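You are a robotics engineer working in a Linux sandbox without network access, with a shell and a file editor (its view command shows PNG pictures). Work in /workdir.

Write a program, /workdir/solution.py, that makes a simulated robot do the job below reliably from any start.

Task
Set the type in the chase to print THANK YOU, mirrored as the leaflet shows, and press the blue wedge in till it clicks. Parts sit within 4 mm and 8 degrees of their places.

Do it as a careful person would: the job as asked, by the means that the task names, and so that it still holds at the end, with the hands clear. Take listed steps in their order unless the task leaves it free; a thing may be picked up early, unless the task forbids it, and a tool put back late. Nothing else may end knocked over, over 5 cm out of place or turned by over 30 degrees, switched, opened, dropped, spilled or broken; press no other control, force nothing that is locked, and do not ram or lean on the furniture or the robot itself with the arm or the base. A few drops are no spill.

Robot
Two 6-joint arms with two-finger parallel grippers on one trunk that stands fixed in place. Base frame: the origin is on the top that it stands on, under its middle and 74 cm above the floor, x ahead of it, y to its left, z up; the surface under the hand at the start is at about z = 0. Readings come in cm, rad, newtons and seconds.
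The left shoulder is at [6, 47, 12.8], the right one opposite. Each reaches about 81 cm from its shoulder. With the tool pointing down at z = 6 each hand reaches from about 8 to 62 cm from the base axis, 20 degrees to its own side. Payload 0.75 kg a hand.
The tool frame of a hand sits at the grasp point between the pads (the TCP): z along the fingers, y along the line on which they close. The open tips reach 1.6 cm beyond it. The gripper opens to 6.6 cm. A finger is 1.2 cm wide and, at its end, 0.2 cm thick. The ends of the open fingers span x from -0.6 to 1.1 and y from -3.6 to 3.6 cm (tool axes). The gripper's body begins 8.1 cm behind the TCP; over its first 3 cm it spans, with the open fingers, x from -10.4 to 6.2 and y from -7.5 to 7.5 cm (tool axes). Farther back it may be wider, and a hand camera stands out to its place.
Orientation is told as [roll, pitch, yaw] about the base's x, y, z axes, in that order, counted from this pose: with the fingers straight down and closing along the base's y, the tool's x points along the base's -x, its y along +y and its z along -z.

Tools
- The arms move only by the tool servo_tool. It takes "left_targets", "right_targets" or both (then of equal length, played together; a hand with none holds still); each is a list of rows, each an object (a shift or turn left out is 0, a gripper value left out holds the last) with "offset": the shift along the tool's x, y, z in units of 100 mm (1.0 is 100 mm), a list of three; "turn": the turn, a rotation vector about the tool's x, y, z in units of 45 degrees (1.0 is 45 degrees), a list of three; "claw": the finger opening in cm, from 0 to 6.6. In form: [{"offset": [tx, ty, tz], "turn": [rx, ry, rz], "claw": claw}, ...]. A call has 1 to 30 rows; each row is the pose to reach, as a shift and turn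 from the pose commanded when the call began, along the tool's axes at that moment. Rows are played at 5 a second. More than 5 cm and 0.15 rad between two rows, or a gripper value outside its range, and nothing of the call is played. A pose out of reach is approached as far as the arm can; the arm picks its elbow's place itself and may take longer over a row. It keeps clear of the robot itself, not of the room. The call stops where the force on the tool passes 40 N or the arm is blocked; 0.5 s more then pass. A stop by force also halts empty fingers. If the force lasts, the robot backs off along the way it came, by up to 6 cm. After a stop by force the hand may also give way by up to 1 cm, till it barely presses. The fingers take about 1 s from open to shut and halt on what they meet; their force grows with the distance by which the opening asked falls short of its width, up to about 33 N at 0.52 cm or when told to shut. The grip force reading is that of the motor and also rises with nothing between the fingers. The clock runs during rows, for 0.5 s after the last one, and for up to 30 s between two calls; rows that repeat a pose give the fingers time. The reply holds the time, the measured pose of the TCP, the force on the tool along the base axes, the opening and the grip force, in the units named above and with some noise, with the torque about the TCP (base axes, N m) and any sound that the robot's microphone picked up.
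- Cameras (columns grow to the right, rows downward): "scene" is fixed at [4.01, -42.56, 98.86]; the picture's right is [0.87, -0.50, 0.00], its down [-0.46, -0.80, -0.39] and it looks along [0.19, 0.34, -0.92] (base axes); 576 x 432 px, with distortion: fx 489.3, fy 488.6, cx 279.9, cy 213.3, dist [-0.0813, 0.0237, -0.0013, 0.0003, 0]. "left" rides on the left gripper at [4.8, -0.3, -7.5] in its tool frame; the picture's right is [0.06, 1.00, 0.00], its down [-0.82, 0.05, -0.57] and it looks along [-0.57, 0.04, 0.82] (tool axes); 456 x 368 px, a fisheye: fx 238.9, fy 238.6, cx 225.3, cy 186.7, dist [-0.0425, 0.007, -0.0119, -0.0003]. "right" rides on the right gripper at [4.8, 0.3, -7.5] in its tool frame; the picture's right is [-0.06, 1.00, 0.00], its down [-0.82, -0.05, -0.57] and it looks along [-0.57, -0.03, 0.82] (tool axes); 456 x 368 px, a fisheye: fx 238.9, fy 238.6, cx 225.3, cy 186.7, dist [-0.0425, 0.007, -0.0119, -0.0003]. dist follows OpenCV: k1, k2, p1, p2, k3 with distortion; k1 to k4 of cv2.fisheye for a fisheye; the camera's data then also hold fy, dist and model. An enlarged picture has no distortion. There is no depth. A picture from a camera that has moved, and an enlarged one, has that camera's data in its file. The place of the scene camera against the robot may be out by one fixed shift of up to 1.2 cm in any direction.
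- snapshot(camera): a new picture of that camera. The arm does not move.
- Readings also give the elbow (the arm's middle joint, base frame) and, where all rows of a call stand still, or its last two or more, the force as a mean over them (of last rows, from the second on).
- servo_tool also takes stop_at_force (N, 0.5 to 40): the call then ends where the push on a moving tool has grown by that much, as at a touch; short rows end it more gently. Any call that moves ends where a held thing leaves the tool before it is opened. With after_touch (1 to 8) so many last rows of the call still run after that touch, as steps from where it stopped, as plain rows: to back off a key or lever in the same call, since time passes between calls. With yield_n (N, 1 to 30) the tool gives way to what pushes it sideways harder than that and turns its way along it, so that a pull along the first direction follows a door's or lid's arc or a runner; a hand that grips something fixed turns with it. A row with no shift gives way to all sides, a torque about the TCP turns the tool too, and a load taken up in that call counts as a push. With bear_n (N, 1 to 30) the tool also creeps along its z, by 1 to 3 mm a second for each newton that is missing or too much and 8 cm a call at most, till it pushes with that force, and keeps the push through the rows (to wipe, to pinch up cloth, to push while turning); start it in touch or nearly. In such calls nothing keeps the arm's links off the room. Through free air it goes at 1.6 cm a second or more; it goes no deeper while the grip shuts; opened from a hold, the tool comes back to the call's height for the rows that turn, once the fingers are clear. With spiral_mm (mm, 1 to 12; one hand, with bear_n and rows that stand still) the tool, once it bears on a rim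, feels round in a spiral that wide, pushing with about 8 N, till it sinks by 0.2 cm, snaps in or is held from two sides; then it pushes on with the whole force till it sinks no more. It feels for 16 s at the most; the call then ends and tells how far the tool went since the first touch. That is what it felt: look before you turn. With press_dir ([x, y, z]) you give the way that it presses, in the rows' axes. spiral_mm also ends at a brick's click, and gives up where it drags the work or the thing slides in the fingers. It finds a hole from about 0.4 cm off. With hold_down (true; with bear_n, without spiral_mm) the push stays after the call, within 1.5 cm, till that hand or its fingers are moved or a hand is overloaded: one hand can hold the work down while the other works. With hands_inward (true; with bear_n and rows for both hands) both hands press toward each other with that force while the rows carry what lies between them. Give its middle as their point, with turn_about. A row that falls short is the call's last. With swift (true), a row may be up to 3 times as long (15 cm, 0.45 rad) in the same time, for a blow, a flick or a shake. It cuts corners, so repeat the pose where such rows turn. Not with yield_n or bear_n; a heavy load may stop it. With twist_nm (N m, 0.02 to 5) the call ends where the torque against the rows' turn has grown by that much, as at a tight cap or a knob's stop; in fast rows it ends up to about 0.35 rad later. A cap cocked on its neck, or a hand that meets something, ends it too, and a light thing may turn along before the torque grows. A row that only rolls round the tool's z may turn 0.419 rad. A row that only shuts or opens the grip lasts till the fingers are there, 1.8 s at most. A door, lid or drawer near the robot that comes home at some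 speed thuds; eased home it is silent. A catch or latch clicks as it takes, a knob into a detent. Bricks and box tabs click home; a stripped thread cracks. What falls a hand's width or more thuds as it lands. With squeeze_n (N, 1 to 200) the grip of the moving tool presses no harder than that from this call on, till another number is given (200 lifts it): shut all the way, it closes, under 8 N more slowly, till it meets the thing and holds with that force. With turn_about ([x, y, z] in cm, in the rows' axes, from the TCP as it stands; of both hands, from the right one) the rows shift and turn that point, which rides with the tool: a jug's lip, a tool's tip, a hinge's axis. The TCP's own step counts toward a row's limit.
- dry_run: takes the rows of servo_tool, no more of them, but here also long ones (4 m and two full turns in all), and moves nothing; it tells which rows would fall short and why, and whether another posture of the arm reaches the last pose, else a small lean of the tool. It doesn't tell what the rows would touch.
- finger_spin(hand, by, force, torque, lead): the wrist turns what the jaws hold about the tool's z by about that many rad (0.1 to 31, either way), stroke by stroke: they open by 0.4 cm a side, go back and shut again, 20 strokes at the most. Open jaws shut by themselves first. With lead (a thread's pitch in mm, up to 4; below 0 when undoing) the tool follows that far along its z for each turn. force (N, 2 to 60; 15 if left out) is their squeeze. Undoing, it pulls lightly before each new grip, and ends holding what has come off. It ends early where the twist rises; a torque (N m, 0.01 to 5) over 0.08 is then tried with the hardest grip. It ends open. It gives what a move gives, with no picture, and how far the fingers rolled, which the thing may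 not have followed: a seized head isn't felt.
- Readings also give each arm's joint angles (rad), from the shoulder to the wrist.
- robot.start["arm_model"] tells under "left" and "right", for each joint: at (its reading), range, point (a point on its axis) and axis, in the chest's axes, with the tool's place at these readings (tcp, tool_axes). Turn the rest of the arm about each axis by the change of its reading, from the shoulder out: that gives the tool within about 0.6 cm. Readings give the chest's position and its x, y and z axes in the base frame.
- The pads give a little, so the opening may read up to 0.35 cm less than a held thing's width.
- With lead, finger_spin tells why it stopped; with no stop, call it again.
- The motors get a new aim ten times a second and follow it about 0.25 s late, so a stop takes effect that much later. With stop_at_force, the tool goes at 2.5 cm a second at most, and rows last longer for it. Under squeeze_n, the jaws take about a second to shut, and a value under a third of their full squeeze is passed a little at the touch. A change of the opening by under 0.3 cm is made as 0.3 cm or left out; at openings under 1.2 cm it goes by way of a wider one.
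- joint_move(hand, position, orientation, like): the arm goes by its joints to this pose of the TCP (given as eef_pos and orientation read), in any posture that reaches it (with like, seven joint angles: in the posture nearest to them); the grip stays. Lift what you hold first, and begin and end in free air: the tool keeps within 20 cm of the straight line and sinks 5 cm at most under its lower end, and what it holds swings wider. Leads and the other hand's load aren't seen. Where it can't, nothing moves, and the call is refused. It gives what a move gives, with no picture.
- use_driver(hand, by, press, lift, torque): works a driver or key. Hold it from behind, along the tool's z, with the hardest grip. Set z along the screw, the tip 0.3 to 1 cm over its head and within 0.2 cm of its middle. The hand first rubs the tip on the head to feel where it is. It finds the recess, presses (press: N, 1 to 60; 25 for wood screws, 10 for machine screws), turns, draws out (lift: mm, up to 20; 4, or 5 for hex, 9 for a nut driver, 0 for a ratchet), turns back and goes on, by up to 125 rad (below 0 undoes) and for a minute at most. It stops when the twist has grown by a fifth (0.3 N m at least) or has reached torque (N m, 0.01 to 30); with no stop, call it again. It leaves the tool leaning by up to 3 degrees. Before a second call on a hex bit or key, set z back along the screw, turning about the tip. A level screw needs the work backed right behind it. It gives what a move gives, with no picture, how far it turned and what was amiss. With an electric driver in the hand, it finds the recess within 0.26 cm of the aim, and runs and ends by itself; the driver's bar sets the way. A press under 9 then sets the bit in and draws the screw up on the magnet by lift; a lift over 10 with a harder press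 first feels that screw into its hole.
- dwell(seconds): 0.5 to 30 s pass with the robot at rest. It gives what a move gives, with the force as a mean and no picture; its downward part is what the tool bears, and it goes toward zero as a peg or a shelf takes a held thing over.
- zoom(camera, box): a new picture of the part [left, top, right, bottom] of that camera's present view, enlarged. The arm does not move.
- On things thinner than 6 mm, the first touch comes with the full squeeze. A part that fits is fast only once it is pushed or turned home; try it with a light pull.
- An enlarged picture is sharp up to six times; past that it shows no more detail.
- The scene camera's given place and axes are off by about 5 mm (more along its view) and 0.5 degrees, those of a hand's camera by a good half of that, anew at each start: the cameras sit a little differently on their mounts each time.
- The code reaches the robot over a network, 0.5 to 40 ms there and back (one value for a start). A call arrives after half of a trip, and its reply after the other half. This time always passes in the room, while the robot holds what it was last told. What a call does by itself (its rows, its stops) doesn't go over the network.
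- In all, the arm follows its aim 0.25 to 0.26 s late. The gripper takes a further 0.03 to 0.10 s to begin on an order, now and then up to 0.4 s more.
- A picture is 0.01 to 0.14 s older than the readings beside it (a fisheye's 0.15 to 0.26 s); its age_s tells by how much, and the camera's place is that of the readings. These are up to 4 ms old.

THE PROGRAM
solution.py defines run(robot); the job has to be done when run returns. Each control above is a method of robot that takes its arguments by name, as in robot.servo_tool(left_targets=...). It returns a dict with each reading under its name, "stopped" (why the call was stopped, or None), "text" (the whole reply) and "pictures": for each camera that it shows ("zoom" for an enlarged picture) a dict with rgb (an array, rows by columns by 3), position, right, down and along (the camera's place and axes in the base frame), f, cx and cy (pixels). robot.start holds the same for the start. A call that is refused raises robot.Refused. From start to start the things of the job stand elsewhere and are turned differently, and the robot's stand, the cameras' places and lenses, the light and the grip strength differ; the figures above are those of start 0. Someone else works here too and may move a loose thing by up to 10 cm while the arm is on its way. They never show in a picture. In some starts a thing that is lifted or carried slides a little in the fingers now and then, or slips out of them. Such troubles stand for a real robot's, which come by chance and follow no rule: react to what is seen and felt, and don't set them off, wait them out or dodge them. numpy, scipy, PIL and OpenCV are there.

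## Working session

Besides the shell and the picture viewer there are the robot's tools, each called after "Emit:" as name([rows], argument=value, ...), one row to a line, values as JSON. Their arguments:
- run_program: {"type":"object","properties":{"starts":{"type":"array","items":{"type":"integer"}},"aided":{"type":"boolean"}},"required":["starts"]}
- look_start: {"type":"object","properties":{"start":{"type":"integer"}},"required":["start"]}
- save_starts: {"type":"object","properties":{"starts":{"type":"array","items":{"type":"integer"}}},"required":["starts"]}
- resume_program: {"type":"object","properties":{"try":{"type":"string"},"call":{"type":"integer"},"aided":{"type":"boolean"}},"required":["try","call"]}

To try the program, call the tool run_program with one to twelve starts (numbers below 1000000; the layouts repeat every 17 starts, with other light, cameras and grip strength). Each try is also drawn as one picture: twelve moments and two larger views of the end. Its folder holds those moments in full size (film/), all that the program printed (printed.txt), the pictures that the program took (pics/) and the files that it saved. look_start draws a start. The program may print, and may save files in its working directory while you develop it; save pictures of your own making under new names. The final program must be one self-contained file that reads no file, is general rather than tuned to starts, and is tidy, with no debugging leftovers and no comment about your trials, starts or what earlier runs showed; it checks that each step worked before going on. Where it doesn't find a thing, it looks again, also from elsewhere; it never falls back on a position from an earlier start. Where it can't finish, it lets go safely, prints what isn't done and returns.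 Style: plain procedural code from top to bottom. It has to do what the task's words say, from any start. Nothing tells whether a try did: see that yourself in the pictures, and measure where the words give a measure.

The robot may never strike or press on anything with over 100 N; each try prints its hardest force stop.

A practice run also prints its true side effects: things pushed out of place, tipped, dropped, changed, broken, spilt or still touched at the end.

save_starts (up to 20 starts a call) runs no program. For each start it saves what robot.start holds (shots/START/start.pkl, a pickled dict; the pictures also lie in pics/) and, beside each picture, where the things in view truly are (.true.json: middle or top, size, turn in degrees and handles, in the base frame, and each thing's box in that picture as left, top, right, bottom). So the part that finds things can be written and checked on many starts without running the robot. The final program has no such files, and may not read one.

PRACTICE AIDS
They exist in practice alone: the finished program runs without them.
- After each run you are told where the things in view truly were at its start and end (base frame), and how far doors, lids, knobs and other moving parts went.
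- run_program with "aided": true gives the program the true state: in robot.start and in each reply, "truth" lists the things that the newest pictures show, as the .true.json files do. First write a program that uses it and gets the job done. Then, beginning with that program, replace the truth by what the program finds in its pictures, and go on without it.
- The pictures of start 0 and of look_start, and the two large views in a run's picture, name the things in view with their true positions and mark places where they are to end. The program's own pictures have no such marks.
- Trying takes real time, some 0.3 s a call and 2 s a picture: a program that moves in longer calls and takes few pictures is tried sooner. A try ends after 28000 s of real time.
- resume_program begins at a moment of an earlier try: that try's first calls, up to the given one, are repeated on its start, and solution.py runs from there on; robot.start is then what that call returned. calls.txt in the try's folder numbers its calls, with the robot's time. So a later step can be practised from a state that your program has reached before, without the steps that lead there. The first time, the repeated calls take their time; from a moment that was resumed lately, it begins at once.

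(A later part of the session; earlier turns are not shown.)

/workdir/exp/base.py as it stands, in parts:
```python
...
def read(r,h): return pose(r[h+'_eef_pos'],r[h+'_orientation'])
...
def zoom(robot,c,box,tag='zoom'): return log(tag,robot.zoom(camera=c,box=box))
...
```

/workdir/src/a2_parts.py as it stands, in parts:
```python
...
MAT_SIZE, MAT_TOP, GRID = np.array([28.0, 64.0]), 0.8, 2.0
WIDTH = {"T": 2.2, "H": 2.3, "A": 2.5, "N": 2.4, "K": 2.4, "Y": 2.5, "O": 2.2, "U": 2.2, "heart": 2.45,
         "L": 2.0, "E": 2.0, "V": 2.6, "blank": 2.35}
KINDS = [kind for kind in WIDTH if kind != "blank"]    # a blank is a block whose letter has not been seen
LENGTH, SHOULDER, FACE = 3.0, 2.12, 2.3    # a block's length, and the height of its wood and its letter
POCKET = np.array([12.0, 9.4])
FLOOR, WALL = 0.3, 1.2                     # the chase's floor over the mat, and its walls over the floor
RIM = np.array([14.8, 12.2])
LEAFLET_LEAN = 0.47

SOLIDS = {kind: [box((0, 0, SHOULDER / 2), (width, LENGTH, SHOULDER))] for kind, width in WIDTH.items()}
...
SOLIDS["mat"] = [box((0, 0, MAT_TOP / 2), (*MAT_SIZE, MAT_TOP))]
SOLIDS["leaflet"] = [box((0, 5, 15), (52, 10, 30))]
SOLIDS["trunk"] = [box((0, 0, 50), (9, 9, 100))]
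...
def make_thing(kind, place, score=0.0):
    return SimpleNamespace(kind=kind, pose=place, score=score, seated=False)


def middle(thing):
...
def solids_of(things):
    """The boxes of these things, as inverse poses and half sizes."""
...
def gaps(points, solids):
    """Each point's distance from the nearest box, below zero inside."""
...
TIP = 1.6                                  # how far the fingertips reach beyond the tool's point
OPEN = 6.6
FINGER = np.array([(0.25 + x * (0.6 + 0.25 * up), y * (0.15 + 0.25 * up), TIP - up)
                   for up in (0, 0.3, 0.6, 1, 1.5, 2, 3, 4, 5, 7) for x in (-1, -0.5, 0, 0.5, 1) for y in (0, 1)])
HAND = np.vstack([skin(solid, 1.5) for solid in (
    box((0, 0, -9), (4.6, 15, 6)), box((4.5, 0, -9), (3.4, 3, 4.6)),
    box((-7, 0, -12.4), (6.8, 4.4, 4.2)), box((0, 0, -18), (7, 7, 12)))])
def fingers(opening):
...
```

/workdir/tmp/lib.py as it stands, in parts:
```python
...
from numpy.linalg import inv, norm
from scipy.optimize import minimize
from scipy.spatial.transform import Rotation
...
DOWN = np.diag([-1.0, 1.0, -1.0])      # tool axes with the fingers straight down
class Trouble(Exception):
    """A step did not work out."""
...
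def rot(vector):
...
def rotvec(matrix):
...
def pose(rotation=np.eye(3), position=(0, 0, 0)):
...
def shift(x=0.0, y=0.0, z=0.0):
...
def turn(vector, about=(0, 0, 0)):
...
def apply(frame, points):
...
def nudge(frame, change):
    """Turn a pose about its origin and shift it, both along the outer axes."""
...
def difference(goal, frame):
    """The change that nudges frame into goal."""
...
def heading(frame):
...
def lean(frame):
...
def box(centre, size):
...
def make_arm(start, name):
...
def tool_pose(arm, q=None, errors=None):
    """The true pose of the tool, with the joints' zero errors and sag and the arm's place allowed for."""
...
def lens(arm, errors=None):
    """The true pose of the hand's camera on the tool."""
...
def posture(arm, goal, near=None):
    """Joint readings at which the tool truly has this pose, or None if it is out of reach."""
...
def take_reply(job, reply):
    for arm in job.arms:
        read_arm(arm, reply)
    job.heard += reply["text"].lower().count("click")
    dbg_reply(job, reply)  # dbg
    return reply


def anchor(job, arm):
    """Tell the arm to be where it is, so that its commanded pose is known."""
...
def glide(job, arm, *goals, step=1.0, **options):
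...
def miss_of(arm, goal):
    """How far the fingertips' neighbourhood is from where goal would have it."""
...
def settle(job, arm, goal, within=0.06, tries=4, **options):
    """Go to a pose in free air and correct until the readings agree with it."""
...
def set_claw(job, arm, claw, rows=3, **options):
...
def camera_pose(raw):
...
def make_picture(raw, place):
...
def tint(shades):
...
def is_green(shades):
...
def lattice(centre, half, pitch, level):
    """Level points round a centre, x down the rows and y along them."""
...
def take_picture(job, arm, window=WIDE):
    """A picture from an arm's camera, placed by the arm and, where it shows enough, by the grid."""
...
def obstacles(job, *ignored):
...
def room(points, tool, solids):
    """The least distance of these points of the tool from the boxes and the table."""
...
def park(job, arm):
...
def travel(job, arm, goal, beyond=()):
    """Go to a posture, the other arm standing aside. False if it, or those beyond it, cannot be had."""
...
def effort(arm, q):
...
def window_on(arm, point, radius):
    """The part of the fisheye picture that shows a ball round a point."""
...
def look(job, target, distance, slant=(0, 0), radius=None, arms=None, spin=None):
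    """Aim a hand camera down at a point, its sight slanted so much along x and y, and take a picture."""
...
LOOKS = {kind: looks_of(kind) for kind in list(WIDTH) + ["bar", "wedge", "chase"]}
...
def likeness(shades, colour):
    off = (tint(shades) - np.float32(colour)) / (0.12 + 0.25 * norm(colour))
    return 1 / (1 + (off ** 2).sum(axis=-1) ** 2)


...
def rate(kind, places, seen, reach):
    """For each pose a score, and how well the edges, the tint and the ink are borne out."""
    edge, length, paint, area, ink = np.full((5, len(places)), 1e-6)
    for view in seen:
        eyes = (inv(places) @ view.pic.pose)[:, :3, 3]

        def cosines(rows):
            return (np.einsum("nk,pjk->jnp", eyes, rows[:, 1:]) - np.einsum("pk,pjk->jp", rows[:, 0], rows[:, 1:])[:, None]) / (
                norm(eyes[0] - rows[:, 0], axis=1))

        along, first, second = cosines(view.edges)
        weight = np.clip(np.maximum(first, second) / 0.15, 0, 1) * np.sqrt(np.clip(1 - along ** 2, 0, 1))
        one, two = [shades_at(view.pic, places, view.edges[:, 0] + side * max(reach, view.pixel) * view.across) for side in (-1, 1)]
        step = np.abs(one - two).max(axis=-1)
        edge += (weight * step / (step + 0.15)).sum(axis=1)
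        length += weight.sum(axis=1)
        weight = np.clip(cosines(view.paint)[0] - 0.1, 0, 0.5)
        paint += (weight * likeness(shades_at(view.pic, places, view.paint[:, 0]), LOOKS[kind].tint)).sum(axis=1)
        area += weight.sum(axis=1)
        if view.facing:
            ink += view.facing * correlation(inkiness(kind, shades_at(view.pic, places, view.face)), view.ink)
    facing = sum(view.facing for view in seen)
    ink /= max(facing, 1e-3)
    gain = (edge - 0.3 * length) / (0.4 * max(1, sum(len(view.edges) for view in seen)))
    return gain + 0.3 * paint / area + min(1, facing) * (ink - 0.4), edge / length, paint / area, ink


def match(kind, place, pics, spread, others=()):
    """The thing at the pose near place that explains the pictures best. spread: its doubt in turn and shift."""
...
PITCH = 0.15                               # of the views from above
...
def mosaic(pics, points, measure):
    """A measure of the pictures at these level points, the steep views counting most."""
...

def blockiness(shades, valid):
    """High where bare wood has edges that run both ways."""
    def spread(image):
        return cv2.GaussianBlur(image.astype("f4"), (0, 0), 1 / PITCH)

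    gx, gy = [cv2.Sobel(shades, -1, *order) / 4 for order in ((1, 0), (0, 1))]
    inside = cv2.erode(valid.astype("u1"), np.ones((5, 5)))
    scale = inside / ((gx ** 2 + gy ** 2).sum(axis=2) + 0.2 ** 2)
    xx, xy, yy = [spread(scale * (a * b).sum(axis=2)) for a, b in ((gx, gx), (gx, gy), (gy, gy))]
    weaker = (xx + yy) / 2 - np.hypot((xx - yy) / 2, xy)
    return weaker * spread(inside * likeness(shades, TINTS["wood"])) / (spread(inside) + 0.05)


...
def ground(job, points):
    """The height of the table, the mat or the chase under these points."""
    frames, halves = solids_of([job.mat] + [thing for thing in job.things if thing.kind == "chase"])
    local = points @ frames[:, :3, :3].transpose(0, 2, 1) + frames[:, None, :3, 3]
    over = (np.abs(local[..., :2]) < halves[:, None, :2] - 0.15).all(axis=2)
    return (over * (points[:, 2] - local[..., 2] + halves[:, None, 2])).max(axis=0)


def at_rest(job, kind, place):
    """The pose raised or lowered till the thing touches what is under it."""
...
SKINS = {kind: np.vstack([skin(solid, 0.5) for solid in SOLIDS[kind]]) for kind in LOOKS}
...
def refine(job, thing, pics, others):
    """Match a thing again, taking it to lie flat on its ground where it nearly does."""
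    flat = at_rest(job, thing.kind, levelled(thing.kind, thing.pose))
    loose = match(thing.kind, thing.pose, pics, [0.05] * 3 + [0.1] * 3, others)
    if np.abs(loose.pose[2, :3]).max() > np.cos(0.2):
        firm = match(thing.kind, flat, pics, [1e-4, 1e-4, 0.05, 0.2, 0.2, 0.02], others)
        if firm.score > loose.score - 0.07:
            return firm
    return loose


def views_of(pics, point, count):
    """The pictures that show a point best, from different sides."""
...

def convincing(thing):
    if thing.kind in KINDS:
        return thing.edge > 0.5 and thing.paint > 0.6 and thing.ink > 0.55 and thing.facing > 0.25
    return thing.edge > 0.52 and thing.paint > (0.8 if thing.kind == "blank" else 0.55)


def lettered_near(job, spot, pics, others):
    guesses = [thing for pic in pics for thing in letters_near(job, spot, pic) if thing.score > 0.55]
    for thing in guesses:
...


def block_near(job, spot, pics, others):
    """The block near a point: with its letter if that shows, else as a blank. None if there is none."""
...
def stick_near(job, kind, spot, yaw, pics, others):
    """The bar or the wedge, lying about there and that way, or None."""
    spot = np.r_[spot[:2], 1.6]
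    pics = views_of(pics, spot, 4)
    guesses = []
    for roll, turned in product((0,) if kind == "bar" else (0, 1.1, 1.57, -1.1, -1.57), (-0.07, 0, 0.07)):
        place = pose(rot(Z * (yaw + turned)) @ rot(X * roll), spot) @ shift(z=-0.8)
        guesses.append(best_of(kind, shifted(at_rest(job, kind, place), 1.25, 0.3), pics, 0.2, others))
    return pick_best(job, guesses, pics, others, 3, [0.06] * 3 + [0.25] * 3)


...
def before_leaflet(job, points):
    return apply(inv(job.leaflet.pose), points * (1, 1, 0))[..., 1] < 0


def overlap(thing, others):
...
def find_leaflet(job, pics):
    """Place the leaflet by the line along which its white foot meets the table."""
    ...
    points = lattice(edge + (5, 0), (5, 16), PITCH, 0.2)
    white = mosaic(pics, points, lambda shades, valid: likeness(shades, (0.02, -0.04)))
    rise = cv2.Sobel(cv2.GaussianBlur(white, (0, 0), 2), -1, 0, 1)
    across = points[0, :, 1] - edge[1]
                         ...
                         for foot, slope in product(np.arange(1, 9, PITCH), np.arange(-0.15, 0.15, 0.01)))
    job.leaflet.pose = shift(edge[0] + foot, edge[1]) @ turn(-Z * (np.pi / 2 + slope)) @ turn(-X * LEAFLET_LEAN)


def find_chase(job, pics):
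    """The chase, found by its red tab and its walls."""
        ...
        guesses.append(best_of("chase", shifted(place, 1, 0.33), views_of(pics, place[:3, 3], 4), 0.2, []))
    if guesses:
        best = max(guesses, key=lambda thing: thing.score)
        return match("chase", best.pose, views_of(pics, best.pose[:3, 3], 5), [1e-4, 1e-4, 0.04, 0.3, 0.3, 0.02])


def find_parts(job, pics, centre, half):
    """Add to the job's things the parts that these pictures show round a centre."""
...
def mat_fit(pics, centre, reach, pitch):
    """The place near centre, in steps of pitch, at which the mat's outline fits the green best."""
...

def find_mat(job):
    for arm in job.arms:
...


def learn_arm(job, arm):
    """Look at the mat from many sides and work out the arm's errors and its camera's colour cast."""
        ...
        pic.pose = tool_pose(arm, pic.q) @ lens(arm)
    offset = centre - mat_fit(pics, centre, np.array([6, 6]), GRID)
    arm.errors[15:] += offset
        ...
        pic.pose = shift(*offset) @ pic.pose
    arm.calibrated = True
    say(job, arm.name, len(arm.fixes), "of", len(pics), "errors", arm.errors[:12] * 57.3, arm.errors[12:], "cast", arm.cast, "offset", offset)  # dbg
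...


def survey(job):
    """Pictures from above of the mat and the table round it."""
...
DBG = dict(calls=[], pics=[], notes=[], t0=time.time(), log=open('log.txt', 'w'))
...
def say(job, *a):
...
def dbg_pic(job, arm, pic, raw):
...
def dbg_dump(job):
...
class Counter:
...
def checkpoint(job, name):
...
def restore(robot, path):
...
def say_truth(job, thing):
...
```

View /workdir/tmp/a.png

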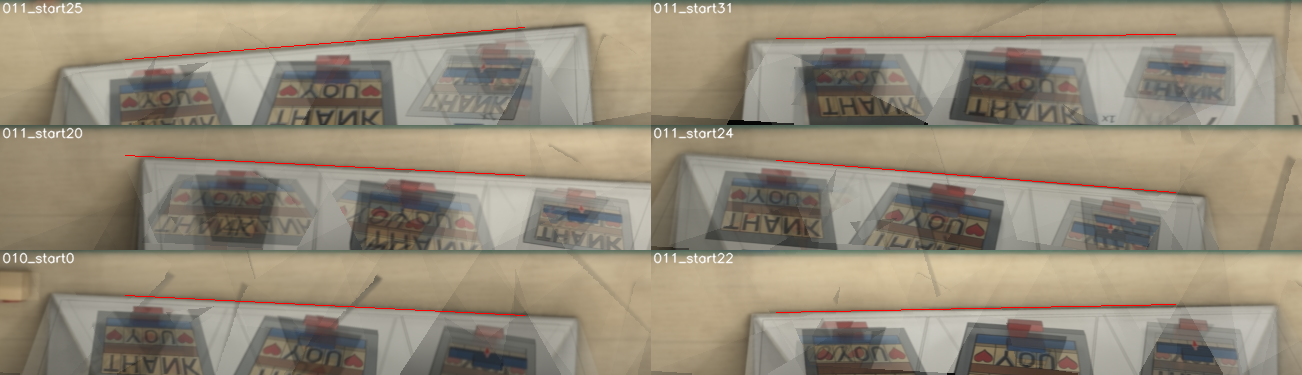

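```bash
cd /workdir; export OMP_NUM_THREADS=1 OPENBLAS_NUM_THREADS=1; python3 - <<'E'
p='src/e2_find.py'; s=open(p).read()
s=s.replace('''    job.leaflet.pose = shift(edge[0] + foot, edge[1]) @ turn(-Z * (np.pi / 2 + slope)) @ turn(-X * LEAFLET_LEAN)
''','''    place = shift(edge[0] + foot, edge[1]) @ turn(-Z * (np.pi / 2 + slope))
    white = mosaic(pics, apply(place, lattice((0, 0.6), (34, 0.3), PITCH, 0.2)), whiteness).mean(axis=1)
    along = np.convolve(white - 0.4, np.ones(int(LEAFLET_WIDTH / PITCH)), "same").argmax() - len(white) // 2
    job.leaflet.pose = place @ shift(along * PITCH) @ turn(-X * LEAFLET_LEAN)
''').replace('''    white = mosaic(pics, points, lambda shades, valid: likeness(shades, (0.02, -0.04)))
    rise = cv2.Sobel(cv2.GaussianBlur(white, (0, 0), 2), -1, 0, 1)''','''    rise = cv2.Sobel(cv2.GaussianBlur(mosaic(pics, points, whiteness), (0, 0), 2), -1, 0, 1)''')
s=s.replace('''def blockiness''','''def whiteness(shades, valid):
    return likeness(shades, (0.02, -0.04))


def blockiness''')
s=s.replace('''    return apply(inv(job.leaflet.pose), points * (1, 1, 0))[..., 1] < 0''','''    local = apply(inv(job.leaflet.pose), points * (1, 1, 0))
    return (local[..., 1] < 0) | (np.abs(local[..., 0]) - np.maximum(0, local[..., 1] - 2) > LEAFLET_WIDTH / 2 + 0.5)''')
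s=s.replace('''    """The height of the table, the mat or the chase under these points."""
    frames, halves = solids_of([job.mat] + [thing for thing in job.things if thing.kind == "chase"])''','''    """The height of the table, the mat, the chase or the set type under these points."""
    frames, halves = solids_of([job.mat] + [thing for thing in job.things if thing.seated or thing.kind == "chase"])''')
s=s.replace('''    for roll, turned in product((0,) if kind == "bar" else (0, 1.1, 1.57, -1.1, -1.57), (-0.07, 0, 0.07)):
        place = pose(rot(Z * (yaw + turned)) @ rot(X * roll), spot) @ shift(z=-0.8)
''','''    rolls = (0,) if kind == "bar" else (0, 1.1, 1.57, -1.1, -1.57)
    for roll, (turned, pitch) in product(rolls, ((0, 0), (-0.07, 0), (0.07, 0), (0, -0.13), (0, 0.13))):
        place = pose(rot(Z * (yaw + turned)) @ rot(Y * pitch) @ rot(X * roll), spot) @ shift(z=-0.8)
''')
a=s.index("def convincing"); b=s.index("def lettered_near")
s=s[:a]+'''def borne_out(thing):
    """Whether the pictures agree with a matched thing."""
    return thing.edge > 0.42 and thing.paint > 0.55 and (thing.facing < 0.25 or thing.ink > 0.5)


def convincing(thing):
    """Whether they also show what it is."""
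    if thing.kind in KINDS:
        return borne_out(thing) and thing.ink > 0.55 and thing.facing > 0.25
    return borne_out(thing) and thing.edge > 0.48 and (thing.kind != "blank" or thing.paint > 0.8)


'''+s[b:]
open(p,'w').write(s)
p='src/a2_parts.py'; s=open(p).read()
s=s.replace('box((0, 5, 15), (52, 10, 30))','box((0, 5, 15), (LEAFLET_WIDTH + 0.6, 10, 30))').replace("LEAFLET_LEAN = 0.47","LEAFLET_WIDTH, LEAFLET_LEAN = 42, 0.47")
s=s.replace("score=score, seated=False)","score=score, seated=False, staged=False)")
s=s.replace("OPEN = 6.6\nFINGER = np.array([(0.25 + x","PAD = 0.25                                 # and how far their middle lies from it along x\nOPEN = 6.6\nFINGER = np.array([(PAD + x")
open(p,'w').write(s)
p='src/e1_match.py'; s=open(p).read()
s=s.replace('''        step = np.abs(one - two).max(axis=-1)
        edge += (weight * step / (step + 0.15)).sum(axis=1)
''','''        step = np.abs(one - two).max(axis=-1)
        own = 1 if kind == "chase" else 0.4 + 0.6 * np.maximum(likeness(one, colour), likeness(two, colour))
        edge += (weight * own * step / (step + 0.15)).sum(axis=1)
''').replace("view.paint[:, 0]), LOOKS[kind].tint))","view.paint[:, 0]), colour))").replace('''    edge, length, paint, area, ink = np.full((5, len(places)), 1e-6)
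''','''    colour = LOOKS[kind].tint
    edge, paint, ink = np.zeros((3, len(places)))
    length, area = np.full((2, len(places)), 1e-6)
''').replace('''    off = (tint(shades) - np.float32(colour)) / (0.12 + 0.25 * norm(colour))
    return 1 / (1 + (off ** 2).sum(axis=-1) ** 2)''','''    red, green, blue = np.moveaxis(shades, -1, 0)
    off = ((red - green - colour[0]) ** 2 + (blue - green - colour[1]) ** 2) / float(0.12 + 0.25 * norm(colour)) ** 2
    return 1 / (1 + off ** 2)''').replace("        step = np.abs(one - two).max(axis=-1)\n","        step = np.maximum.reduce(list(np.moveaxis(np.abs(one - two), -1, 0)))\n")
open(p,'w').write(s)
p='src/b_motion.py'; s=open(p).read()
s=s.replace('''job.heard += reply["text"].lower().count("click")''','''job.clicks += any(sound in reply["text"].partition("heard")[2] for sound in ("snap", "click"))''')
open(p,'w').write(s)

p='src/f_survey.py'; s=open(p).read()
a=s.index("def find_mat"); b=s.index("def learn_arm")
s=s[:a]+'''def scene_picture(job):
    height, width = job.robot.start["pictures"]["scene"]["rgb"].shape[:2]
    raw = job.robot.zoom(camera="scene", box=[0, 0, width, height])["pictures"]["zoom"]
    pic = make_picture(raw, camera_pose(raw))
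    dbg_pic(job, None, pic, raw)  # dbg
    return pic


def place_mat(job, centre):
    """Put the mat there, and the leaflet as near behind it as it can stand until it has been seen."""
    job.mat.pose = shift(*centre)
    job.leaflet.pose = job.mat.pose @ shift(MAT_SIZE[0] / 2 + 2) @ turn(-Z * np.pi / 2) @ turn(-X * LEAFLET_LEAN)


def find_mat(job):
    """The mat's rough place, from the scene camera with the arms in two different places."""
    pics = [scene_picture(job)]
    for arm in job.arms:
        park(job, arm)
    pics.append(scene_picture(job))
    place_mat(job, mat_fit(pics, np.array([32.0, 0.0]), np.array([22, 40]), 0.5))
    job.fixtures += [job.mat, job.leaflet]


'''+s[b:]
a=s.index("    offset = centre - mat_fit"); b=s.index("    arm.calibrated = True")
s=s[:a]+'''    seen = mat_fit(pics, centre, np.array([8, 8]), GRID)
    if not any(other.calibrated for other in job.arms):
        place_mat(job, seen - arm.errors[15:])
    offset = job.mat.pose[:2, 3] - seen
    arm.errors[15:] += offset
    arm.fixes = [(q, shift(*offset) @ place) for q, place in arm.fixes]
    for pic in pics:
        pic.pose = shift(*offset) @ pic.pose
'''+s[b:]
a=s.index("def survey")
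s=s[:a]+'''def survey(job, slant=(0, 0)):
    """Pictures from above of the mat and the table round it."""
    pics = []
    for arm in job.arms:
        if not arm.calibrated:
            pics += learn_arm(job, arm)
        spots = lattice(job.mat.pose[:2, 3], (15, 33), 1, 2)[1::14, 1::16]
        spots[:, 1::2] = spots[::-1, 1::2]
        spots = spots.transpose(1, 0, 2).reshape(-1, 3)
        side = np.sign(arm.points[1, 1])
        for spot in spots[::int(side)]:
            if (spot[1] > 0) == (side > 0):
                pics.append(look(job, spot, 23, slant, arms=[arm], spin=np.pi * (spot[0] > job.mat.pose[0, 3] + 5)))
    return [pic for pic in pics if pic]


def first_look(job):
    """Find the mat, the leaflet, the chase, the parts and the free places on the mat."""
    find_mat(job)
    pics = survey(job)
    find_leaflet(job, pics)
    job.chase = find_chase(job, pics)
    if job.chase is None:
        pics += survey(job, (0.3, 0.2))
        job.chase = find_chase(job, pics)
    if job.chase is None:
        raise Trouble("the chase is not to be seen")
    job.things.append(job.chase)
    job.setter = min(job.arms, key=lambda arm: norm(arm.points[1, :2] - job.chase.pose[:2, 3]))
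    find_parts(job, pics, job.mat.pose[:2, 3], FIELD)
    points = lattice(job.mat.pose[:2, 3], MAT_SIZE / 2 + 1, 0.5, MAT_TOP)
    green = cv2.blur(mosaic(pics, points, lambda shades, valid: is_green(shades)), (2, 2))
    job.taken = points[(green < 0.45) | (ground(job, points.reshape(-1, 3)).reshape(green.shape) < 0.1)]


# ---------------------------------------------------------------- keeping track of the parts

FIELD = (26, 44)                           # how far from the mat's middle parts are looked for


def others_than(job, thing):
    return [other for other in job.things if other is not thing]


def loose(job, *kinds):
    return [thing for thing in job.things if thing.kind in kinds and not thing.seated]


def size_of(thing):
    """The radius that a close picture of a part has to take in."""
    return 3.8 if thing.kind in WIDTH else 7.5


def lose(job, thing, spot):
    """Strike a part off the list, to be searched for round a point."""
    say(job, "LOST", thing.kind, spot)  # dbg
    job.things = others_than(job, thing)
    job.clues.append(spot)


def search(job):
    """Look for lost parts where they were last known, or with no such clue all over."""
    if job.clues:
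        centre, half = job.clues.pop()[:2], (13, 13)
        pics = [look(job, np.r_[centre + 5 * side, 2], 22, -0.15 * side) for side in np.array([(1, 1), (1, -1), (-1, -1), (-1, 1)])]
    else:
        centre, half = job.mat.pose[:2, 3], FIELD
        pics = survey(job, job.random.uniform(-0.3, 0.3, 2))
    pics = [pic for pic in pics if pic]
    for thing in loose(job, *WIDTH, "bar", "wedge"):
        views = views_of(pics, middle(thing), 3)
        if len(views) > 1 and (np.abs(middle(thing)[:2] - centre) < half).all():
            if not borne_out(match(thing.kind, thing.pose, views, [0.02] * 3 + [0.15] * 3, others_than(job, thing))):
                job.things = others_than(job, thing)
    find_parts(job, pics, centre, half)
    say(job, "searched:", [(t.kind, np.round(middle(t)[:2]).tolist()) for t in job.things if not t.seated])  # dbg


def inspect(job, thing):
    """Look at a part closely, from more sides till its letter shows, and correct its kind and pose."""
    spot, others = middle(thing), others_than(job, thing)
    if thing.kind in WIDTH and abs(thing.pose[2, 2]) < 0.7:
        face = thing.pose[:2, 2] / norm(thing.pose[:2, 2])
        beside = face[::-1] * (1, -1)
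        slants = [-0.8 * face, 0.8 * face if thing.kind == "blank" else 0.4 * beside, 0.8 * beside, -0.8 * beside]
    else:
        diagonal = thing.pose[:2, :2] @ (0.2, 0.3)
        slants = [diagonal, -diagonal] + [0.8 * side for side in np.array([(1, 0), (0, 1), (-1, 0), (0, -1)])]
    pics, found = [], None
    for count, slant in enumerate(slants, 1):
        pics += filter(None, [look(job, spot, 11 + size_of(thing), slant, size_of(thing))])
        if len(pics) < 2 and count < len(slants):
            continue
        if thing.kind in WIDTH:
            found = block_near(job, spot, pics, others)
        else:
            found = stick_near(job, thing.kind, spot, np.arctan2(thing.pose[1, 0], thing.pose[0, 0]), pics, others)
        if found is None or found.kind != "blank":
            break
    if found is None or overlap(found, [other for other in others if other is not job.chase]):
        lose(job, thing, spot)
        return False
    say(job, "inspected", thing.kind, "->", found.kind, "e%.2f p%.2f i%.2f f%.1f" % (found.edge, found.paint, found.ink, found.facing))  # dbg
    thing.kind, thing.pose = found.kind, found.pose
    say_truth(job, thing)  # dbg
    return True


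def locate(job, kind):
    """A loose part of this kind, or else a block that keeps its letter hidden, just seen from close by."""
    searches, blanks = 0, []
    for _ in range(20):
        known = loose(job, kind)
        unknown = [thing for thing in loose(job, "blank") if kind in KINDS and all(thing is not other for other in blanks)]
        if known or (unknown and not job.clues):
            thing = min(known or unknown, key=lambda thing: 20 * lean(thing.pose) + norm(middle(thing) - job.setter.points[1]))
            if inspect(job, thing):
                if thing.kind == kind:
                    return thing
                blanks += [thing] * (thing.kind == "blank")
        elif blanks and not job.clues:
            return blanks[0]
        elif searches < 2:
            searches += not job.clues
            search(job)
        else:
            break
    return None
'''
open(p,'w').write(s)
p='src/e2_find.py'; s=open(p).read()
s=s.replace('''    if guesses:
        best = max(guesses, key=lambda thing: thing.score)
        return match("chase", best.pose, views_of(pics, best.pose[:3, 3], 5), [1e-4, 1e-4, 0.04, 0.3, 0.3, 0.02])''','''    if not guesses:
        return None
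    best = max(guesses, key=lambda thing: thing.score)
    best = match("chase", best.pose, views_of(pics, best.pose[:3, 3], 5), [1e-4, 1e-4, 0.04, 0.3, 0.3, 0.02])
    return best if best.edge > 0.5 else None''')
s=s.replace('''    loose = match(thing.kind, thing.pose, pics, [0.05] * 3 + [0.1] * 3, others)
    if np.abs(loose.pose[2, :3]).max() > np.cos(0.2):''','''    free = match(thing.kind, thing.pose, pics, [0.05] * 3 + [0.1] * 3, others)
    if np.abs(free.pose[2, :3]).max() > np.cos(0.2):''').replace("firm.score > loose.score - 0.07","firm.score > free.score - 0.07").replace("    return loose\n","    return free\n")
open(p,'w').write(s)
E
cat > src/g_plan.py <<'E'


# ---------------------------------------------------------------- choosing grips and places

SLACK = 1.2                                # how much wider than a part the fingers open for it
STANDOFF = 5.0
TILT = 0.8                                 # the most that the hand leans to take or leave a part


def make_grip(tips, closing, approach, width):
    """A grip in a part's frame: where the fingertips are, the line they close on and the way they point."""
    tool = pose(np.c_[np.cross(closing, approach), closing, approach], tips) @ shift(-PAD, 0, -TIP)
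    return SimpleNamespace(tool=tool, width=width)


def setting_grips(kind):
    """Grips from straight above that keep the fingers over the chase's walls."""
    height, closing, width = {"bar": (0.75, Y, 1.6), "wedge": (2.3, X, 4.4)}.get(kind, (SHOULDER - 0.78, Y, LENGTH))
    return [make_grip(height * Z, side * closing, -Z, width) for side in (1, -1)]


def handling_grips(thing):
    """Deeper grips from all sides, to move a part or stand it up."""
    if thing.kind == "wedge":
        holds = [(2.0 * Z, 0.05, X, 4.4), (1.6 * Z, 0.2, Z, 3.2)]
    elif thing.kind == "bar":
        holds = [(0.8 * Z, 0.2, Y, 1.6)]
    else:
        holds = [(1.1 * Z, 0.4, axis, width) for axis, width in ((X, WIDTH[thing.kind]), (Y, LENGTH), (Z, FACE))]
    grips = []
    for (centre, depth, axis, width), side, angle in product(holds, (1, -1), (0, -0.3, 0.3, -0.55, 0.55, -0.79, 0.79)):
        down = -thing.pose[2, :3]
        if abs(down @ axis) < 0.6:
            down = down - (down @ axis) * axis
            approach = rot(axis * angle) @ down / norm(down)
            grips.append(make_grip(centre + depth * approach, side * axis, approach, width))
    return grips


def hand_room(tool, opening, solids):
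    """The room to spare round the open hand at this pose and on its way there."""
    ends = np.vstack(fingers(opening))
    return min(min(room(ends, tool @ shift(z=-back), solids) - 0.12, room(HAND, tool @ shift(z=-back), solids) - 0.6)
               for back in (0, 2.5))


def reach(arm, tool):
    """The postures for a pose of the tool and for standing back from it, or None."""
    q = posture(arm, tool)
    back = None if q is None else posture(arm, tool @ shift(z=-STANDOFF), q)
    return None if back is None else (q, back)


def takes(job, thing, place, grips, arms):
    """The ways to take a part that lies at place."""
    solids = solids_of(job.fixtures + others_than(job, thing) + [make_thing(thing.kind, place)])
    for grip in grips:
        tool = place @ grip.tool
        tilt = np.arccos(min(1, -tool[2, 2]))
        postures = [(arm, reach(arm, tool)) for arm in arms] if tilt < TILT + 0.1 else []
        if any(found for _, found in postures):
            space = hand_room(tool, grip.width + SLACK, solids)
            for arm, found in postures:
                if found and space > -job.daring:
                    cost = 0.5 * tilt - 3 * min(space, 0.4) + 0.3 * (arm is not job.setter) + 0.05 * effort(arm, found[1])
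                    yield SimpleNamespace(arm=arm, grip=grip, q=found[0], back=found[1], cost=cost + job.random.uniform(0, job.daring))


def setting_takes(job, thing, place):
    """The ways in which the setting arm can take a part so as to set it in the chase."""
    slot = next((slot for slot in job.slots if slot.kind == thing.kind and not slot.thing), job.slots[0])
    solids, grips = solids_of(job.fixtures), []
    for grip in setting_grips(thing.kind):
        tool = job.chase.pose @ slot.pose @ grip.tool
        if reach(job.setter, tool) and room(HAND, tool, solids) > 1:
            grips.append(grip)
    return takes(job, thing, place, grips, [job.setter])


def stage_of(kind, up):
    """0 for a part that stands with this axis up, 1 if it lies on its side, 2 if on its face."""
    return 0 if kind == "bar" else int(1 - np.round(up[2] * 0.75))


def rests(thing, grip):
    """The axes with which a part held so can be left upward, each with the lean of the hand that it takes."""
    ups = (Z,) if thing.kind == "bar" else (Z, Y, -Y) if thing.kind == "wedge" else (Z, X, -X, Y, -Y, -Z)
    topple = 0.35 if thing.kind in WIDTH else 0.1
    for up in ups:
        tilt = np.arccos(np.clip(-grip.tool[:3, 2] @ up, -1, 1))
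        if abs(grip.tool[:3, 1] @ up) < 0.1 and tilt < TILT + topple:
            yield up, tilt, topple


def gets_on(job, thing, place, up):
    """Whether a part left at place can be set from there or turned further toward upright."""
    if thing.kind == "blank":
        return True
    stage = stage_of(thing.kind, up)
    if stage == 0:
        return any(setting_takes(job, thing, place))
    grips = [grip for grip in handling_grips(make_thing(thing.kind, place))
             if any(stage_of(thing.kind, axis) < stage for axis, _, _ in rests(thing, grip))]
    return any(takes(job, thing, place, grips, [job.setter]))


def free_spots(job, thing):
    """Points on the mat within the setting arm's reach, the roomiest first."""
    points = lattice(job.mat.pose[:2, 3], MAT_SIZE / 2 - 2, 1, MAT_TOP + 1).reshape(-1, 3)
    space = gaps(points, obstacles(job, thing, job.mat))
    bare = cKDTree(job.taken[:, :2]).query(points[:, :2])[0]
    away = norm(points[:, :2] - job.setter.points[1, :2], axis=1)
    merit = np.minimum(space, 7) + np.minimum(bare, 3) - 0.1 * np.abs(away - 38) - 0.04 * norm(points - middle(thing), axis=1)
    merit += job.random.uniform(0, 10 * job.daring, len(points))
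    spots = []
    for i in np.argsort(-merit):
        if space[i] > 2.8 and bare[i] > 2 and away[i] < 58 and all(norm(points[i] - spot) > 2.5 for spot in spots):
            spots.append(points[i])
    return spots


def puts(job, arm, thing, grip, up, spots):
    """Poses at which an arm can leave a part with this axis up, each with the postures for it."""
    solids, loose_solids = obstacles(job, thing), obstacles(job, thing, job.mat)
    taken = cKDTree(job.taken[:, :2])
    tilt, topple = next((tilt, topple) for axis, tilt, topple in rests(thing, grip) if axis @ up > 0.9)
    level = pose(rot(np.cross(up, Z) * np.pi / 2) if up[2] == 0 else rot(X * np.pi * (up[2] < 0)))
    level = level @ shift(*-SOLIDS[thing.kind][0][0])
    righting = np.cross(level[:3, :3] @ grip.tool[:3, 2], -Z) / max(np.sin(tilt), 1e-6)
    for spot, yaw in product(spots, np.arange(12) * np.pi / 6):
        if norm(spot[:2] - arm.points[1, :2]) > 60 + 20 * np.sin(tilt):
            continue
        final = at_rest(job, thing.kind, shift(*spot) @ turn(Z * yaw) @ level)
        body = apply(final, SKINS[thing.kind])
        if taken.query(body[:, :2])[0].min() < 0.6 or gaps(body, loose_solids).min() < 1.2:
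            continue
        for left in sorted({max(0, tilt - TILT), min(topple, max(0, tilt - 0.5))}):
            place = at_rest(job, thing.kind, shift(*spot) @ turn(Z * yaw) @ turn(righting * left) @ level)
            postures = reach(arm, place @ grip.tool)
            if postures and hand_room(place @ grip.tool, grip.width + SLACK, solids) > 0:
                if gets_on(job, thing, final, up):
                    yield SimpleNamespace(place=place, final=final, q=postures[0])
                break


def moves(job, thing):
    """Ways to bring a part nearer to being set: a take, and the axis that is to point up after it."""
    now = stage_of(thing.kind, thing.pose[2, :3])
    options = []
    for take in takes(job, thing, thing.pose, handling_grips(thing), job.arms):
        for up, tilt, _ in rests(thing, take.grip):
            stage = stage_of(thing.kind, up)
            if thing.kind == "blank":
                stage = int((up @ thing.pose[2, :3] > 0.7) == thing.staged)
            if stage <= now or thing.kind == "blank":
                options.append((stage, take.cost + 0.5 * tilt + 2 * max(0, tilt - TILT), take, up))
    spots = free_spots(job, thing)
    for stage in range(3):
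        for _, _, take, up in sorted((option for option in options if option[0] == stage), key=lambda option: option[1])[:10]:
            if any(puts(job, take.arm, thing, take.grip, up, spots)):
                yield take, up
E
cat > src/h_work.py <<'E'


# ---------------------------------------------------------------- taking and leaving parts

GUARD = 25                                 # newtons at which a move toward something ends


def holding(arm):
    return arm.held is not None and abs(arm.opening - arm.hold.width + 0.1) < (0.9 if arm.held.kind == "blank" else 0.45)


def rise(job, arm, height=4.0):
    """Lift the hand straight up, or as nearly so as the arm reaches."""
    tool = tool_pose(arm)
    inward = arm.points[1] - tool[:3, 3]
    for draw in (0, 0.03, 0.1):
        goal = shift(*inward[:2] * draw, height) @ tool
        if posture(arm, goal, arm.q) is not None:
            return glide(job, arm, goal, step=0.8)
    return False


def pick(job, thing, take):
    """Take a part and lift it. False, with nothing touched, if the arm cannot get there."""
    arm, grip = take.arm, take.grip
    if not travel(job, arm, take.back, beyond=[take.q]):
        return False
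    pic = take_picture(job, arm, window_on(arm, middle(thing), size_of(thing)))
    seen = match(thing.kind, thing.pose, [pic], [0.005, 0.005, 0.02, 0.15, 0.15, 0.02], others_than(job, thing))
    say(job, "pick", thing.kind, arm.name, "tilt %.0f w%.1f" % (np.degrees(np.arccos(-tool_pose(arm)[2, 2])), grip.width), "e%.2f p%.2f i%.2f" % (seen.edge, seen.paint, seen.ink), difference(seen.pose, thing.pose)[3:])  # dbg
    if not borne_out(seen):
        lose(job, thing, middle(thing))
        raise Trouble("the part has been moved")
    thing.pose = seen.pose
    goal = thing.pose @ grip.tool
    glide(job, arm, goal @ shift(z=-3), hold=2, claw=grip.width + SLACK + 0.7 * (thing.kind == "blank"))
    if not glide(job, arm, goal, step=0.5, hold=1, stop_at_force=GUARD) or miss_of(arm, goal) > 0.5:
        raise Trouble("the fingers met something on their way to the part")
    miss = difference(inv(tool_pose(arm)) @ thing.pose, inv(grip.tool))
    set_claw(job, arm, 0, rows=4)
    arm.held, arm.hold, arm.grip = thing, grip, nudge(inv(grip.tool), miss * (0, 1, 0, 1, 0, 1))
    say(job, "   closed", arm.opening, "miss", miss * [57, 57, 57, 1, 1, 1])  # dbg
    if not (holding(arm) and rise(job, arm) and holding(arm)):
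        raise Trouble("the part is not in the fingers")
    return True


def release(job, arm, slack):
    """Open the fingers a little, draw back and open them fully."""
    thing, tool = arm.held, tool_pose(arm)
    thing.pose, arm.held = tool @ arm.grip, None
    set_claw(job, arm, min(OPEN, arm.opening + 0.1 + slack))
    if posture(arm, tool @ shift(z=-STANDOFF), arm.q) is None:
        rise(job, arm)
    else:
        glide(job, arm, tool @ shift(z=-STANDOFF), step=0.8)
    set_claw(job, arm, OPEN, rows=2)


def put_down(job, arm, up, drop=0.12):
    """Leave the held part on a free place of the mat with this axis up. False if there is none to be had."""
    thing, tried = arm.held, 0
    for put in puts(job, arm, thing, arm.hold, up, free_spots(job, thing)):
        goal = shift(z=drop) @ put.place @ inv(arm.grip)
        above = posture(arm, shift(z=4) @ goal, put.q)
        if above is not None and travel(job, arm, above, beyond=[put.q]):
            say(job, "put", thing.kind, "at", put.final[:2, 3], "tilt %.0f, left %.0f" % (np.degrees(np.arccos(-goal[2, 2])), np.degrees(norm(difference(put.place, put.final)[:3]))))  # dbg
            if not (holding(arm) and glide(job, arm, goal, step=0.6, hold=1, stop_at_force=GUARD)) or tool_pose(arm)[2, 3] > goal[2, 3] + 0.8:
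                job.taken = np.vstack([job.taken, put.final[:3, 3]])
                raise Trouble("the part cannot be put down there")
            release(job, arm, SLACK)
            thing.pose, thing.staged = put.final, True
            return True
        tried += 1
        if tried > 12:
            break
    return False


def move(job, thing):
    """Bring a part to the setting arm, standing it up if that can be done in one go."""
    for count, (take, up) in enumerate(moves(job, thing)):
        if pick(job, thing, take):
            if put_down(job, take.arm, up):
                return
            break
        if count > 8:
            break
    raise Trouble("no way to move the %s" % thing.kind)


def recover(job):
    """After trouble: hands empty and raised, and a part that got away marked for a search."""
    for arm in job.arms:
        if arm.held and not holding(arm):
            lose(job, arm.held, tool_pose(arm)[:3, 3])
            arm.held = None
            set_claw(job, arm, min(OPEN, arm.hold.width + 0.7))
        if tool_pose(arm)[2, 3] < 7:
            rise(job, arm, 9 - tool_pose(arm)[2, 3])
        if arm.held:
            ups = sorted(rests(arm.held, arm.hold), key=lambda rest: rest[1])
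            if not any(put_down(job, arm, up, drop=0.4) for up, _, _ in ups):
                place = tool_pose(arm) @ arm.grip
                glide(job, arm, shift(z=0.3) @ at_rest(job, arm.held.kind, place) @ inv(arm.grip), step=0.5, stop_at_force=15)
                release(job, arm, SLACK)
        if arm.opening < OPEN - 0.3:
            set_claw(job, arm, OPEN)


# ---------------------------------------------------------------- setting the type

ROWS = (("T", "H", "A", "N", "K"), ("bar",), ("heart", "Y", "O", "U", "heart"), ("wedge",))
HOVER = 3.5                                # a part's foot over the chase's floor before it goes in


def make_slots():
    """The parts' places in the chase, packed toward its far right corner, in the leaflet's order."""
    slots, top = [], POCKET[1] / 2
    for row, kinds in enumerate(ROWS):
        right = POCKET[0] / 2
        for kind in kinds:
            width, depth = 2 * SOLIDS[kind][0][1][:2]
            slots.append(SimpleNamespace(kind=kind, row=row, pose=shift(right - width / 2, top - depth / 2), thing=None))
            right -= width
        top -= depth
    return slots


def leeway(job, slot):
    """The gaps between a slot and what is set or the walls: to its right, to its left and beyond it."""
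    half = SOLIDS[slot.kind][0][1]
    x, y = slot.pose[:2, 3]
    right, left, beyond = POCKET[0] / 2 - x, POCKET[0] / 2 + x, POCKET[1] / 2 - y
    for other in job.slots:
        if other.thing:
            points = apply(inv(job.chase.pose @ slot.pose) @ other.thing.pose, SKINS[other.kind])
            if other.row < slot.row:
                beyond = points[np.abs(points[:, 0]) < half[0] + 0.6, 1].min(initial=beyond)
            elif other.row == slot.row and other.pose[0, 3] > x:
                right = min(right, points[:, 0].min())
            elif other.row == slot.row:
                left = min(left, -points[:, 0].max())
    return right - half[0], left - half[0], beyond - half[1]


def route(job, arm, slot, attempt):
    """The held part's way into its slot, as poses relative to the slot: on the way down, and then along the floor."""
    right, left, beyond = leeway(job, slot)
    push = 0.2 + 0.08 * attempt
    if slot.kind not in WIDTH:
        y, tilt = -0.15 if slot.kind == "wedge" else min(beyond, 0) - 0.95, turn(Y * 0.09)
        down = [shift(-0.5, y, HOVER + 0.5) @ tilt, shift(-0.5, y, 1.05) @ tilt, shift(push, y, 1.05) @ tilt,
                shift(push - 0.08, y, 0.55), shift(-0.03, y, 0.12)]
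        return down, []
    tips = apply(inv(arm.grip), np.vstack(fingers(arm.opening)))[:, 2].min()
    low = max(0.1, (WALL if slot.row == 0 else 1.6) + 0.2 - tips)
    if low > 0.8:
        raise Trouble("the block sits too deep in the fingers")
    x, y = min(right, 0) - 0.35, min(beyond, 0) - 0.35
    y = max(y, (y + 0.35 - POCKET[1] / 2 + LENGTH / 2 - slot.pose[1, 3]) / 2)
    if x + left > 0.3:
        return [shift(x, y, HOVER), shift(x, y, low)], [shift(x, 0.12, low), shift(push, -0.03, low)]
    level = WALL + 0.25 + 0.12 * (0, 1, -1)[attempt % 3]
    return [shift(x, y, HOVER), shift(x, y, level), shift(push, y, level), shift(push / 2, y, low)], [shift(0.05, 0.1, low)]


def check_grip(job, arm):
    """See how the part sits in the fingers now."""
    thing = arm.held
    spots = [1.5 * Z] if thing.kind in WIDTH else [Z - 3.5 * X, Z + 3.5 * X]
    pics = [take_picture(job, arm, window_on(arm, apply(tool_pose(arm) @ arm.grip, spot), 3.6)) for spot in spots]
    pics = [SimpleNamespace(**dict(vars(pic), pose=lens(arm))) for pic in pics]
    kept = match(thing.kind, arm.grip, pics, [0.005, 0.01, 0.005, 0.06, 0.03, 0.04])
    slid = match(thing.kind, arm.grip, pics, [0.01, 0.12, 0.01, 0.35, 0.04, 0.3])
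    seen = kept if kept.score > slid.score - 0.04 else slid
    say(job, "   in hand", "kept" if seen is kept else "SLID", "%.2f/%.2f e%.2f p%.2f i%.2f" % (kept.score, slid.score, seen.edge, seen.paint, seen.ink), difference(seen.pose, arm.grip) * [57, 57, 57, 1, 1, 1])  # dbg
    if not borne_out(seen) or lean(pose(DOWN) @ seen.pose) > 0.25:
        raise Trouble("the %s has slid in the fingers" % thing.kind)
    arm.grip = seen.pose
    say_truth(job, make_thing(thing.kind, tool_pose(arm) @ arm.grip))  # dbg


def lead_in(job, arm, slot, places, **options):
    """Move the held part through poses relative to its slot. Returns where it has got to."""
    origin = job.chase.pose @ slot.pose
    glide(job, arm, *[origin @ place @ inv(arm.grip) for place in places], step=0.3, hold=2, learn=False, **options)
    if not holding(arm):
        raise Trouble("the %s has left the fingers" % slot.kind)
    now = inv(origin) @ tool_pose(arm) @ arm.grip
    say(job, "   led to", places[-1][:3, 3], "now", now[:3, 3], np.degrees(rotvec(now[:3, :3])), "F", arm.force)  # dbg
    return now[:3, 3]


def press_home(job, arm, slot, clicks):
    """Press the wedge down harder and harder till it clicks."""
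    for depth in np.arange(0.3, 1.6, 0.25):
        if job.clicks > clicks or arm.force[2] > 36:
            break
        lead_in(job, arm, slot, [shift(-0.08, -0.1, -depth)])
    lead_in(job, arm, slot, [shift(-0.08, -0.1, 0.05)])
    return job.clicks > clicks


def insert(job, arm, slot):
    """Lower the held part into its slot, feeling its way along its neighbours, and leave it there."""
    thing, clicks = arm.held, job.clicks
    origin = job.chase.pose @ slot.pose
    start = origin @ route(job, arm, slot, 0)[0][0] @ inv(arm.grip)
    above = posture(arm, start)
    if above is None or not travel(job, arm, above):
        raise Trouble("the %s arm cannot get over the chase" % arm.name)
    for attempt in range(3):
        check_grip(job, arm)
        down, along = route(job, arm, slot, attempt)
        settle(job, arm, origin @ down[0] @ inv(arm.grip), within=0.15, tries=2)
        now = lead_in(job, arm, slot, down[1:], stop_at_force=GUARD)
        if now[2] < down[-1][2, 3] + 0.35:
            break
        lead_in(job, arm, slot, [shift(*now[:2], HOVER), down[0]])
    else:
        raise Trouble("the %s does not go into its place" % thing.kind)
    if along:
        lead_in(job, arm, slot, along)
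    if thing.kind == "wedge" and not press_home(job, arm, slot, clicks):
        raise Trouble("the wedge does not click")
    release(job, arm, 0.7)
    thing.seated, slot.thing = True, thing


def review(job):
    """Look into the chase. A part that does not sit in its slot counts as loose again."""
    centre = apply(job.chase.pose, 2 * Z)
    pics = [look(job, centre, 18, slant, 8.5, [job.setter]) for slant in ((0.3, 0.2), (-0.15, -0.25))]
    pics = [pic for pic in pics if pic]
    chase = match("chase", job.chase.pose, pics, [1e-4, 1e-4, 0.005, 0.1, 0.1, 0.005], others_than(job, job.chase))
    say(job, "review chase e%.2f" % chase.edge, difference(chase.pose, job.chase.pose)[2:] * [57, 1, 1, 1])  # dbg
    if chase.edge > 0.45:
        job.chase.pose = chase.pose
    notes = []  # dbg
    for slot in job.slots:
        if slot.thing:
            thing, origin = slot.thing, job.chase.pose @ slot.pose
            known = inv(origin) @ thing.pose
            guesses = [origin @ shift(*known[:2, 3]) @ turn(Z * heading(known))] + [origin] * bool(norm(known[:2, 3]) > 0.3)
            seen = max((match(thing.kind, guess, pics, [1e-4, 1e-4, 0.03, 0.15, 0.15, 0.02], others_than(job, thing))
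                        for guess in guesses), key=lambda seen: seen.score)
            off = inv(origin) @ seen.pose
            free = slot.kind == "bar" and not any(other.thing for other in job.slots if other.row > slot.row)
            notes.append("%s(%.2f %.2f %.0f e%.0f p%.0f i%.0f)" % (slot.kind, *off[:2, 3], np.degrees(heading(off)), 100 * seen.edge, 100 * seen.paint, 100 * seen.ink))  # dbg
            if borne_out(seen) and norm(off[:2, 3]) < (1.4 if free else 0.6) and abs(heading(off)) < 0.14:
                thing.pose = seen.pose
            else:
                thing.seated, slot.thing = False, None
                notes.append("UNSEATED")  # dbg
    say(job, "   ", " ".join(notes))  # dbg


def advance(job, slot):
    """One step toward filling a slot: set its part, or first bring it to where it can be set from."""
    thing = locate(job, slot.kind)
    if thing is None:
        return False
    options = setting_takes(job, thing, thing.pose) if thing.kind == slot.kind else []
    if any(pick(job, thing, take) for take in sorted(options, key=lambda take: take.cost)):
        insert(job, job.setter, slot)
        review(job)
    else:
        move(job, thing)
    return True
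E
sed -i 's/^from scipy.optimize import minimize/from scipy.spatial import cKDTree/' src/a_geom.py
cat > src/main.py <<'E'


# ---------------------------------------------------------------- the job

def start_job(robot):
    job = SimpleNamespace(
        robot=robot, arms=[make_arm(robot.start, name) for name in ("left", "right")], slots=make_slots(),
        mat=make_thing("mat", shift()), leaflet=make_thing("leaflet", shift()), things=[], clues=[],
        clicks=0, daring=0.0, random=np.random.default_rng(0))
    job.fixtures = [make_thing("trunk", shift())] + [make_thing("stand", shift(*arm.points[0, :2])) for arm in job.arms]
    job.robot = Counter(robot)  # dbg
    if 'truth' in robot.start:  # dbg
        job.truth = robot.start['truth']; job.true_mat = np.array([[t for t in job.truth if 'board' in t['name']] + [dict(centre=(0, 0))]][0][0]['centre'][:2])  # dbg
    for arm in job.arms:
        anchor(job, arm)
    return job


def try_recover(job):
    for _ in range(3):
        try:
            return recover(job)
        except (Trouble, job.robot.Refused) as trouble:
            print("while recovering:", trouble)


def set_type(job):
    """Fill the slots in their order. Each gets a number of steps, and less room is asked for after trouble."""
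    steps = [0] * len(job.slots)
    while not all(slot.thing for slot in job.slots):
        index = next(i for i, slot in enumerate(job.slots) if not slot.thing)
        slot = job.slots[index]
        checkpoint(job, "%d_%d" % (index, steps[index]))  # dbg
        steps[index] += 1
        job.daring = 0.1 * np.clip(steps[index] - 3, 0, 4)
        if steps[index] > 12:
            raise Trouble("the %s cannot be set" % slot.kind)
        try:
            found = advance(job, slot)
        except (Trouble, job.robot.Refused) as trouble:
            print("setting the %s: %s" % (slot.kind, trouble))
            say(job, "TROUBLE", trouble)  # dbg
            try_recover(job)
            continue
        if not found:
            raise Trouble("the %s is not to be found" % slot.kind)


def run(robot):
    job = restore(robot, RESUME) if RESUME else start_job(robot)  # dbg
    #final job = start_job(robot)
    try:
        if not RESUME:  # dbg
            first_look(job)
            say(job, "found", [(t.kind, np.round(middle(t)[:2]).tolist(), int(np.degrees(lean(t.pose)))) for t in job.things])  # dbg
        set_type(job)
    except (Trouble, job.robot.Refused) as trouble:
        print("stopping:", trouble)
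        try_recover(job)
    except Exception:  # dbg
        import traceback; traceback.print_exc(file=DBG['log']); print('CRASH')  # dbg
    for arm in job.arms:
        try:
            park(job, arm)
        except (Trouble, job.robot.Refused) as trouble:
            print(trouble)
    missing = [slot.kind for slot in job.slots if not slot.thing]
    print("not set: " + ", ".join(missing) if missing else "THANK YOU is set and the wedge has clicked in")
    dbg_dump(job)  # dbg
E
cat > build.sh <<'E'
#!/bin/bash
# usage: build.sh [checkpoint.pkl]   (debug build)
cd /workdir
cat src/a_geom.py src/a2_parts.py src/b_motion.py src/c_pictures.py src/d_ways.py src/e*.py src/f*.py src/g*.py src/h*.py src/dbg.py src/main.py > tmp/lib.py
cp tmp/lib.py solution.py
if [ -n "$1" ]; then echo "RESUME = '/workdir/$1'" >> solution.py; else echo "RESUME = None" >> solution.py; fi
python3 -c "import ast;ast.parse(open('/workdir/solution.py').read())"
E
./build.sh && (python3 exp/f3.py 0 > tmp/o0 2>&1 & python3 exp/f3.py 1 > tmp/o1 2>&1; wait; cat tmp/o0 tmp/o1 | cut -c1-300)
```

```text
010_start0 1+37s leaflet 18.4 -92.9 -93.0 | heart90->blank89 d0.2 e0.61 p0.99 i0.00 f0.0
011_start18 1+37s leaflet 18.1 -92.3 [] | A90->blank89 d0.1 e0.55 p0.96 i0.00 f0.0
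011_start22 1+39s leaflet 18.7 -88.9 -89.0 | H90->blank90 d0.2 e0.65 p0.99 i0.00 f0.0 | N90->blank90 d0.1 e0.61 p0.98 i0.00 f0.0 | chase0->chase0 d0.7 e0.69 p0.64 i0.00 f0.0
011_start25 1+36s leaflet 17.6 -85.4 [] | U90->blank90 d0.1 e0.67 p0.93 i0.00 f0.0
011_start29 1+36s leaflet 18.8 -88.3 [] | T90->blank90 d0.1 e0.64 p0.92 i0.00 f0.0 | heart90->blank90 d0.2 e0.66 p0.98 i0.00 f0.0
011_start31 1+31s leaflet 16.9 -89.4 [] | H90->blank90 d0.2 e0.57 p0.98 i0.00 f0.0 | U0->U7 d0.2 e0.64 p0.91 i0.91 f3.7 | wedge90->wedge90 d0.7 e0.55 p0.91 i0.00 f0.0
010_start4 1+43s leaflet 18.1 -91.1 [] | heart90->blank90 d0.2 e0.63 p0.98 i0.00 f0.0
011_start20 1+37s leaflet 17.6 -92.9 [] | H90->blank89 d0.1 e0.67 p0.97 i0.00 f0.0
011_start24 1+39s leaflet 17.9 -94.6 [] | T18->T15 d0.1 e0.56 p0.99 i0.87 f2.1 | N90->blank89 d0.1 e0.64 p0.93 i0.00 f0.0
011_start26 1+33s leaflet 18.5 -90.6 [] | bar90->bar0 d0.1 e0.64 p0.97 i0.00 f0.0
011_start30 1+43s leaflet 18.0 -90.0 -90.0 | heart90->blank89 d0.2 e0.60 p1.00 i0.00 f0.0 | heart90->blank90 d0.2 e0.64 p0.95 i0.00 f0.0
011_start33 1+27s leaflet 18.2 -93.4 [] | N90->blank90 d0.1 e0.61 p0.97 i0.00 f0.0
```

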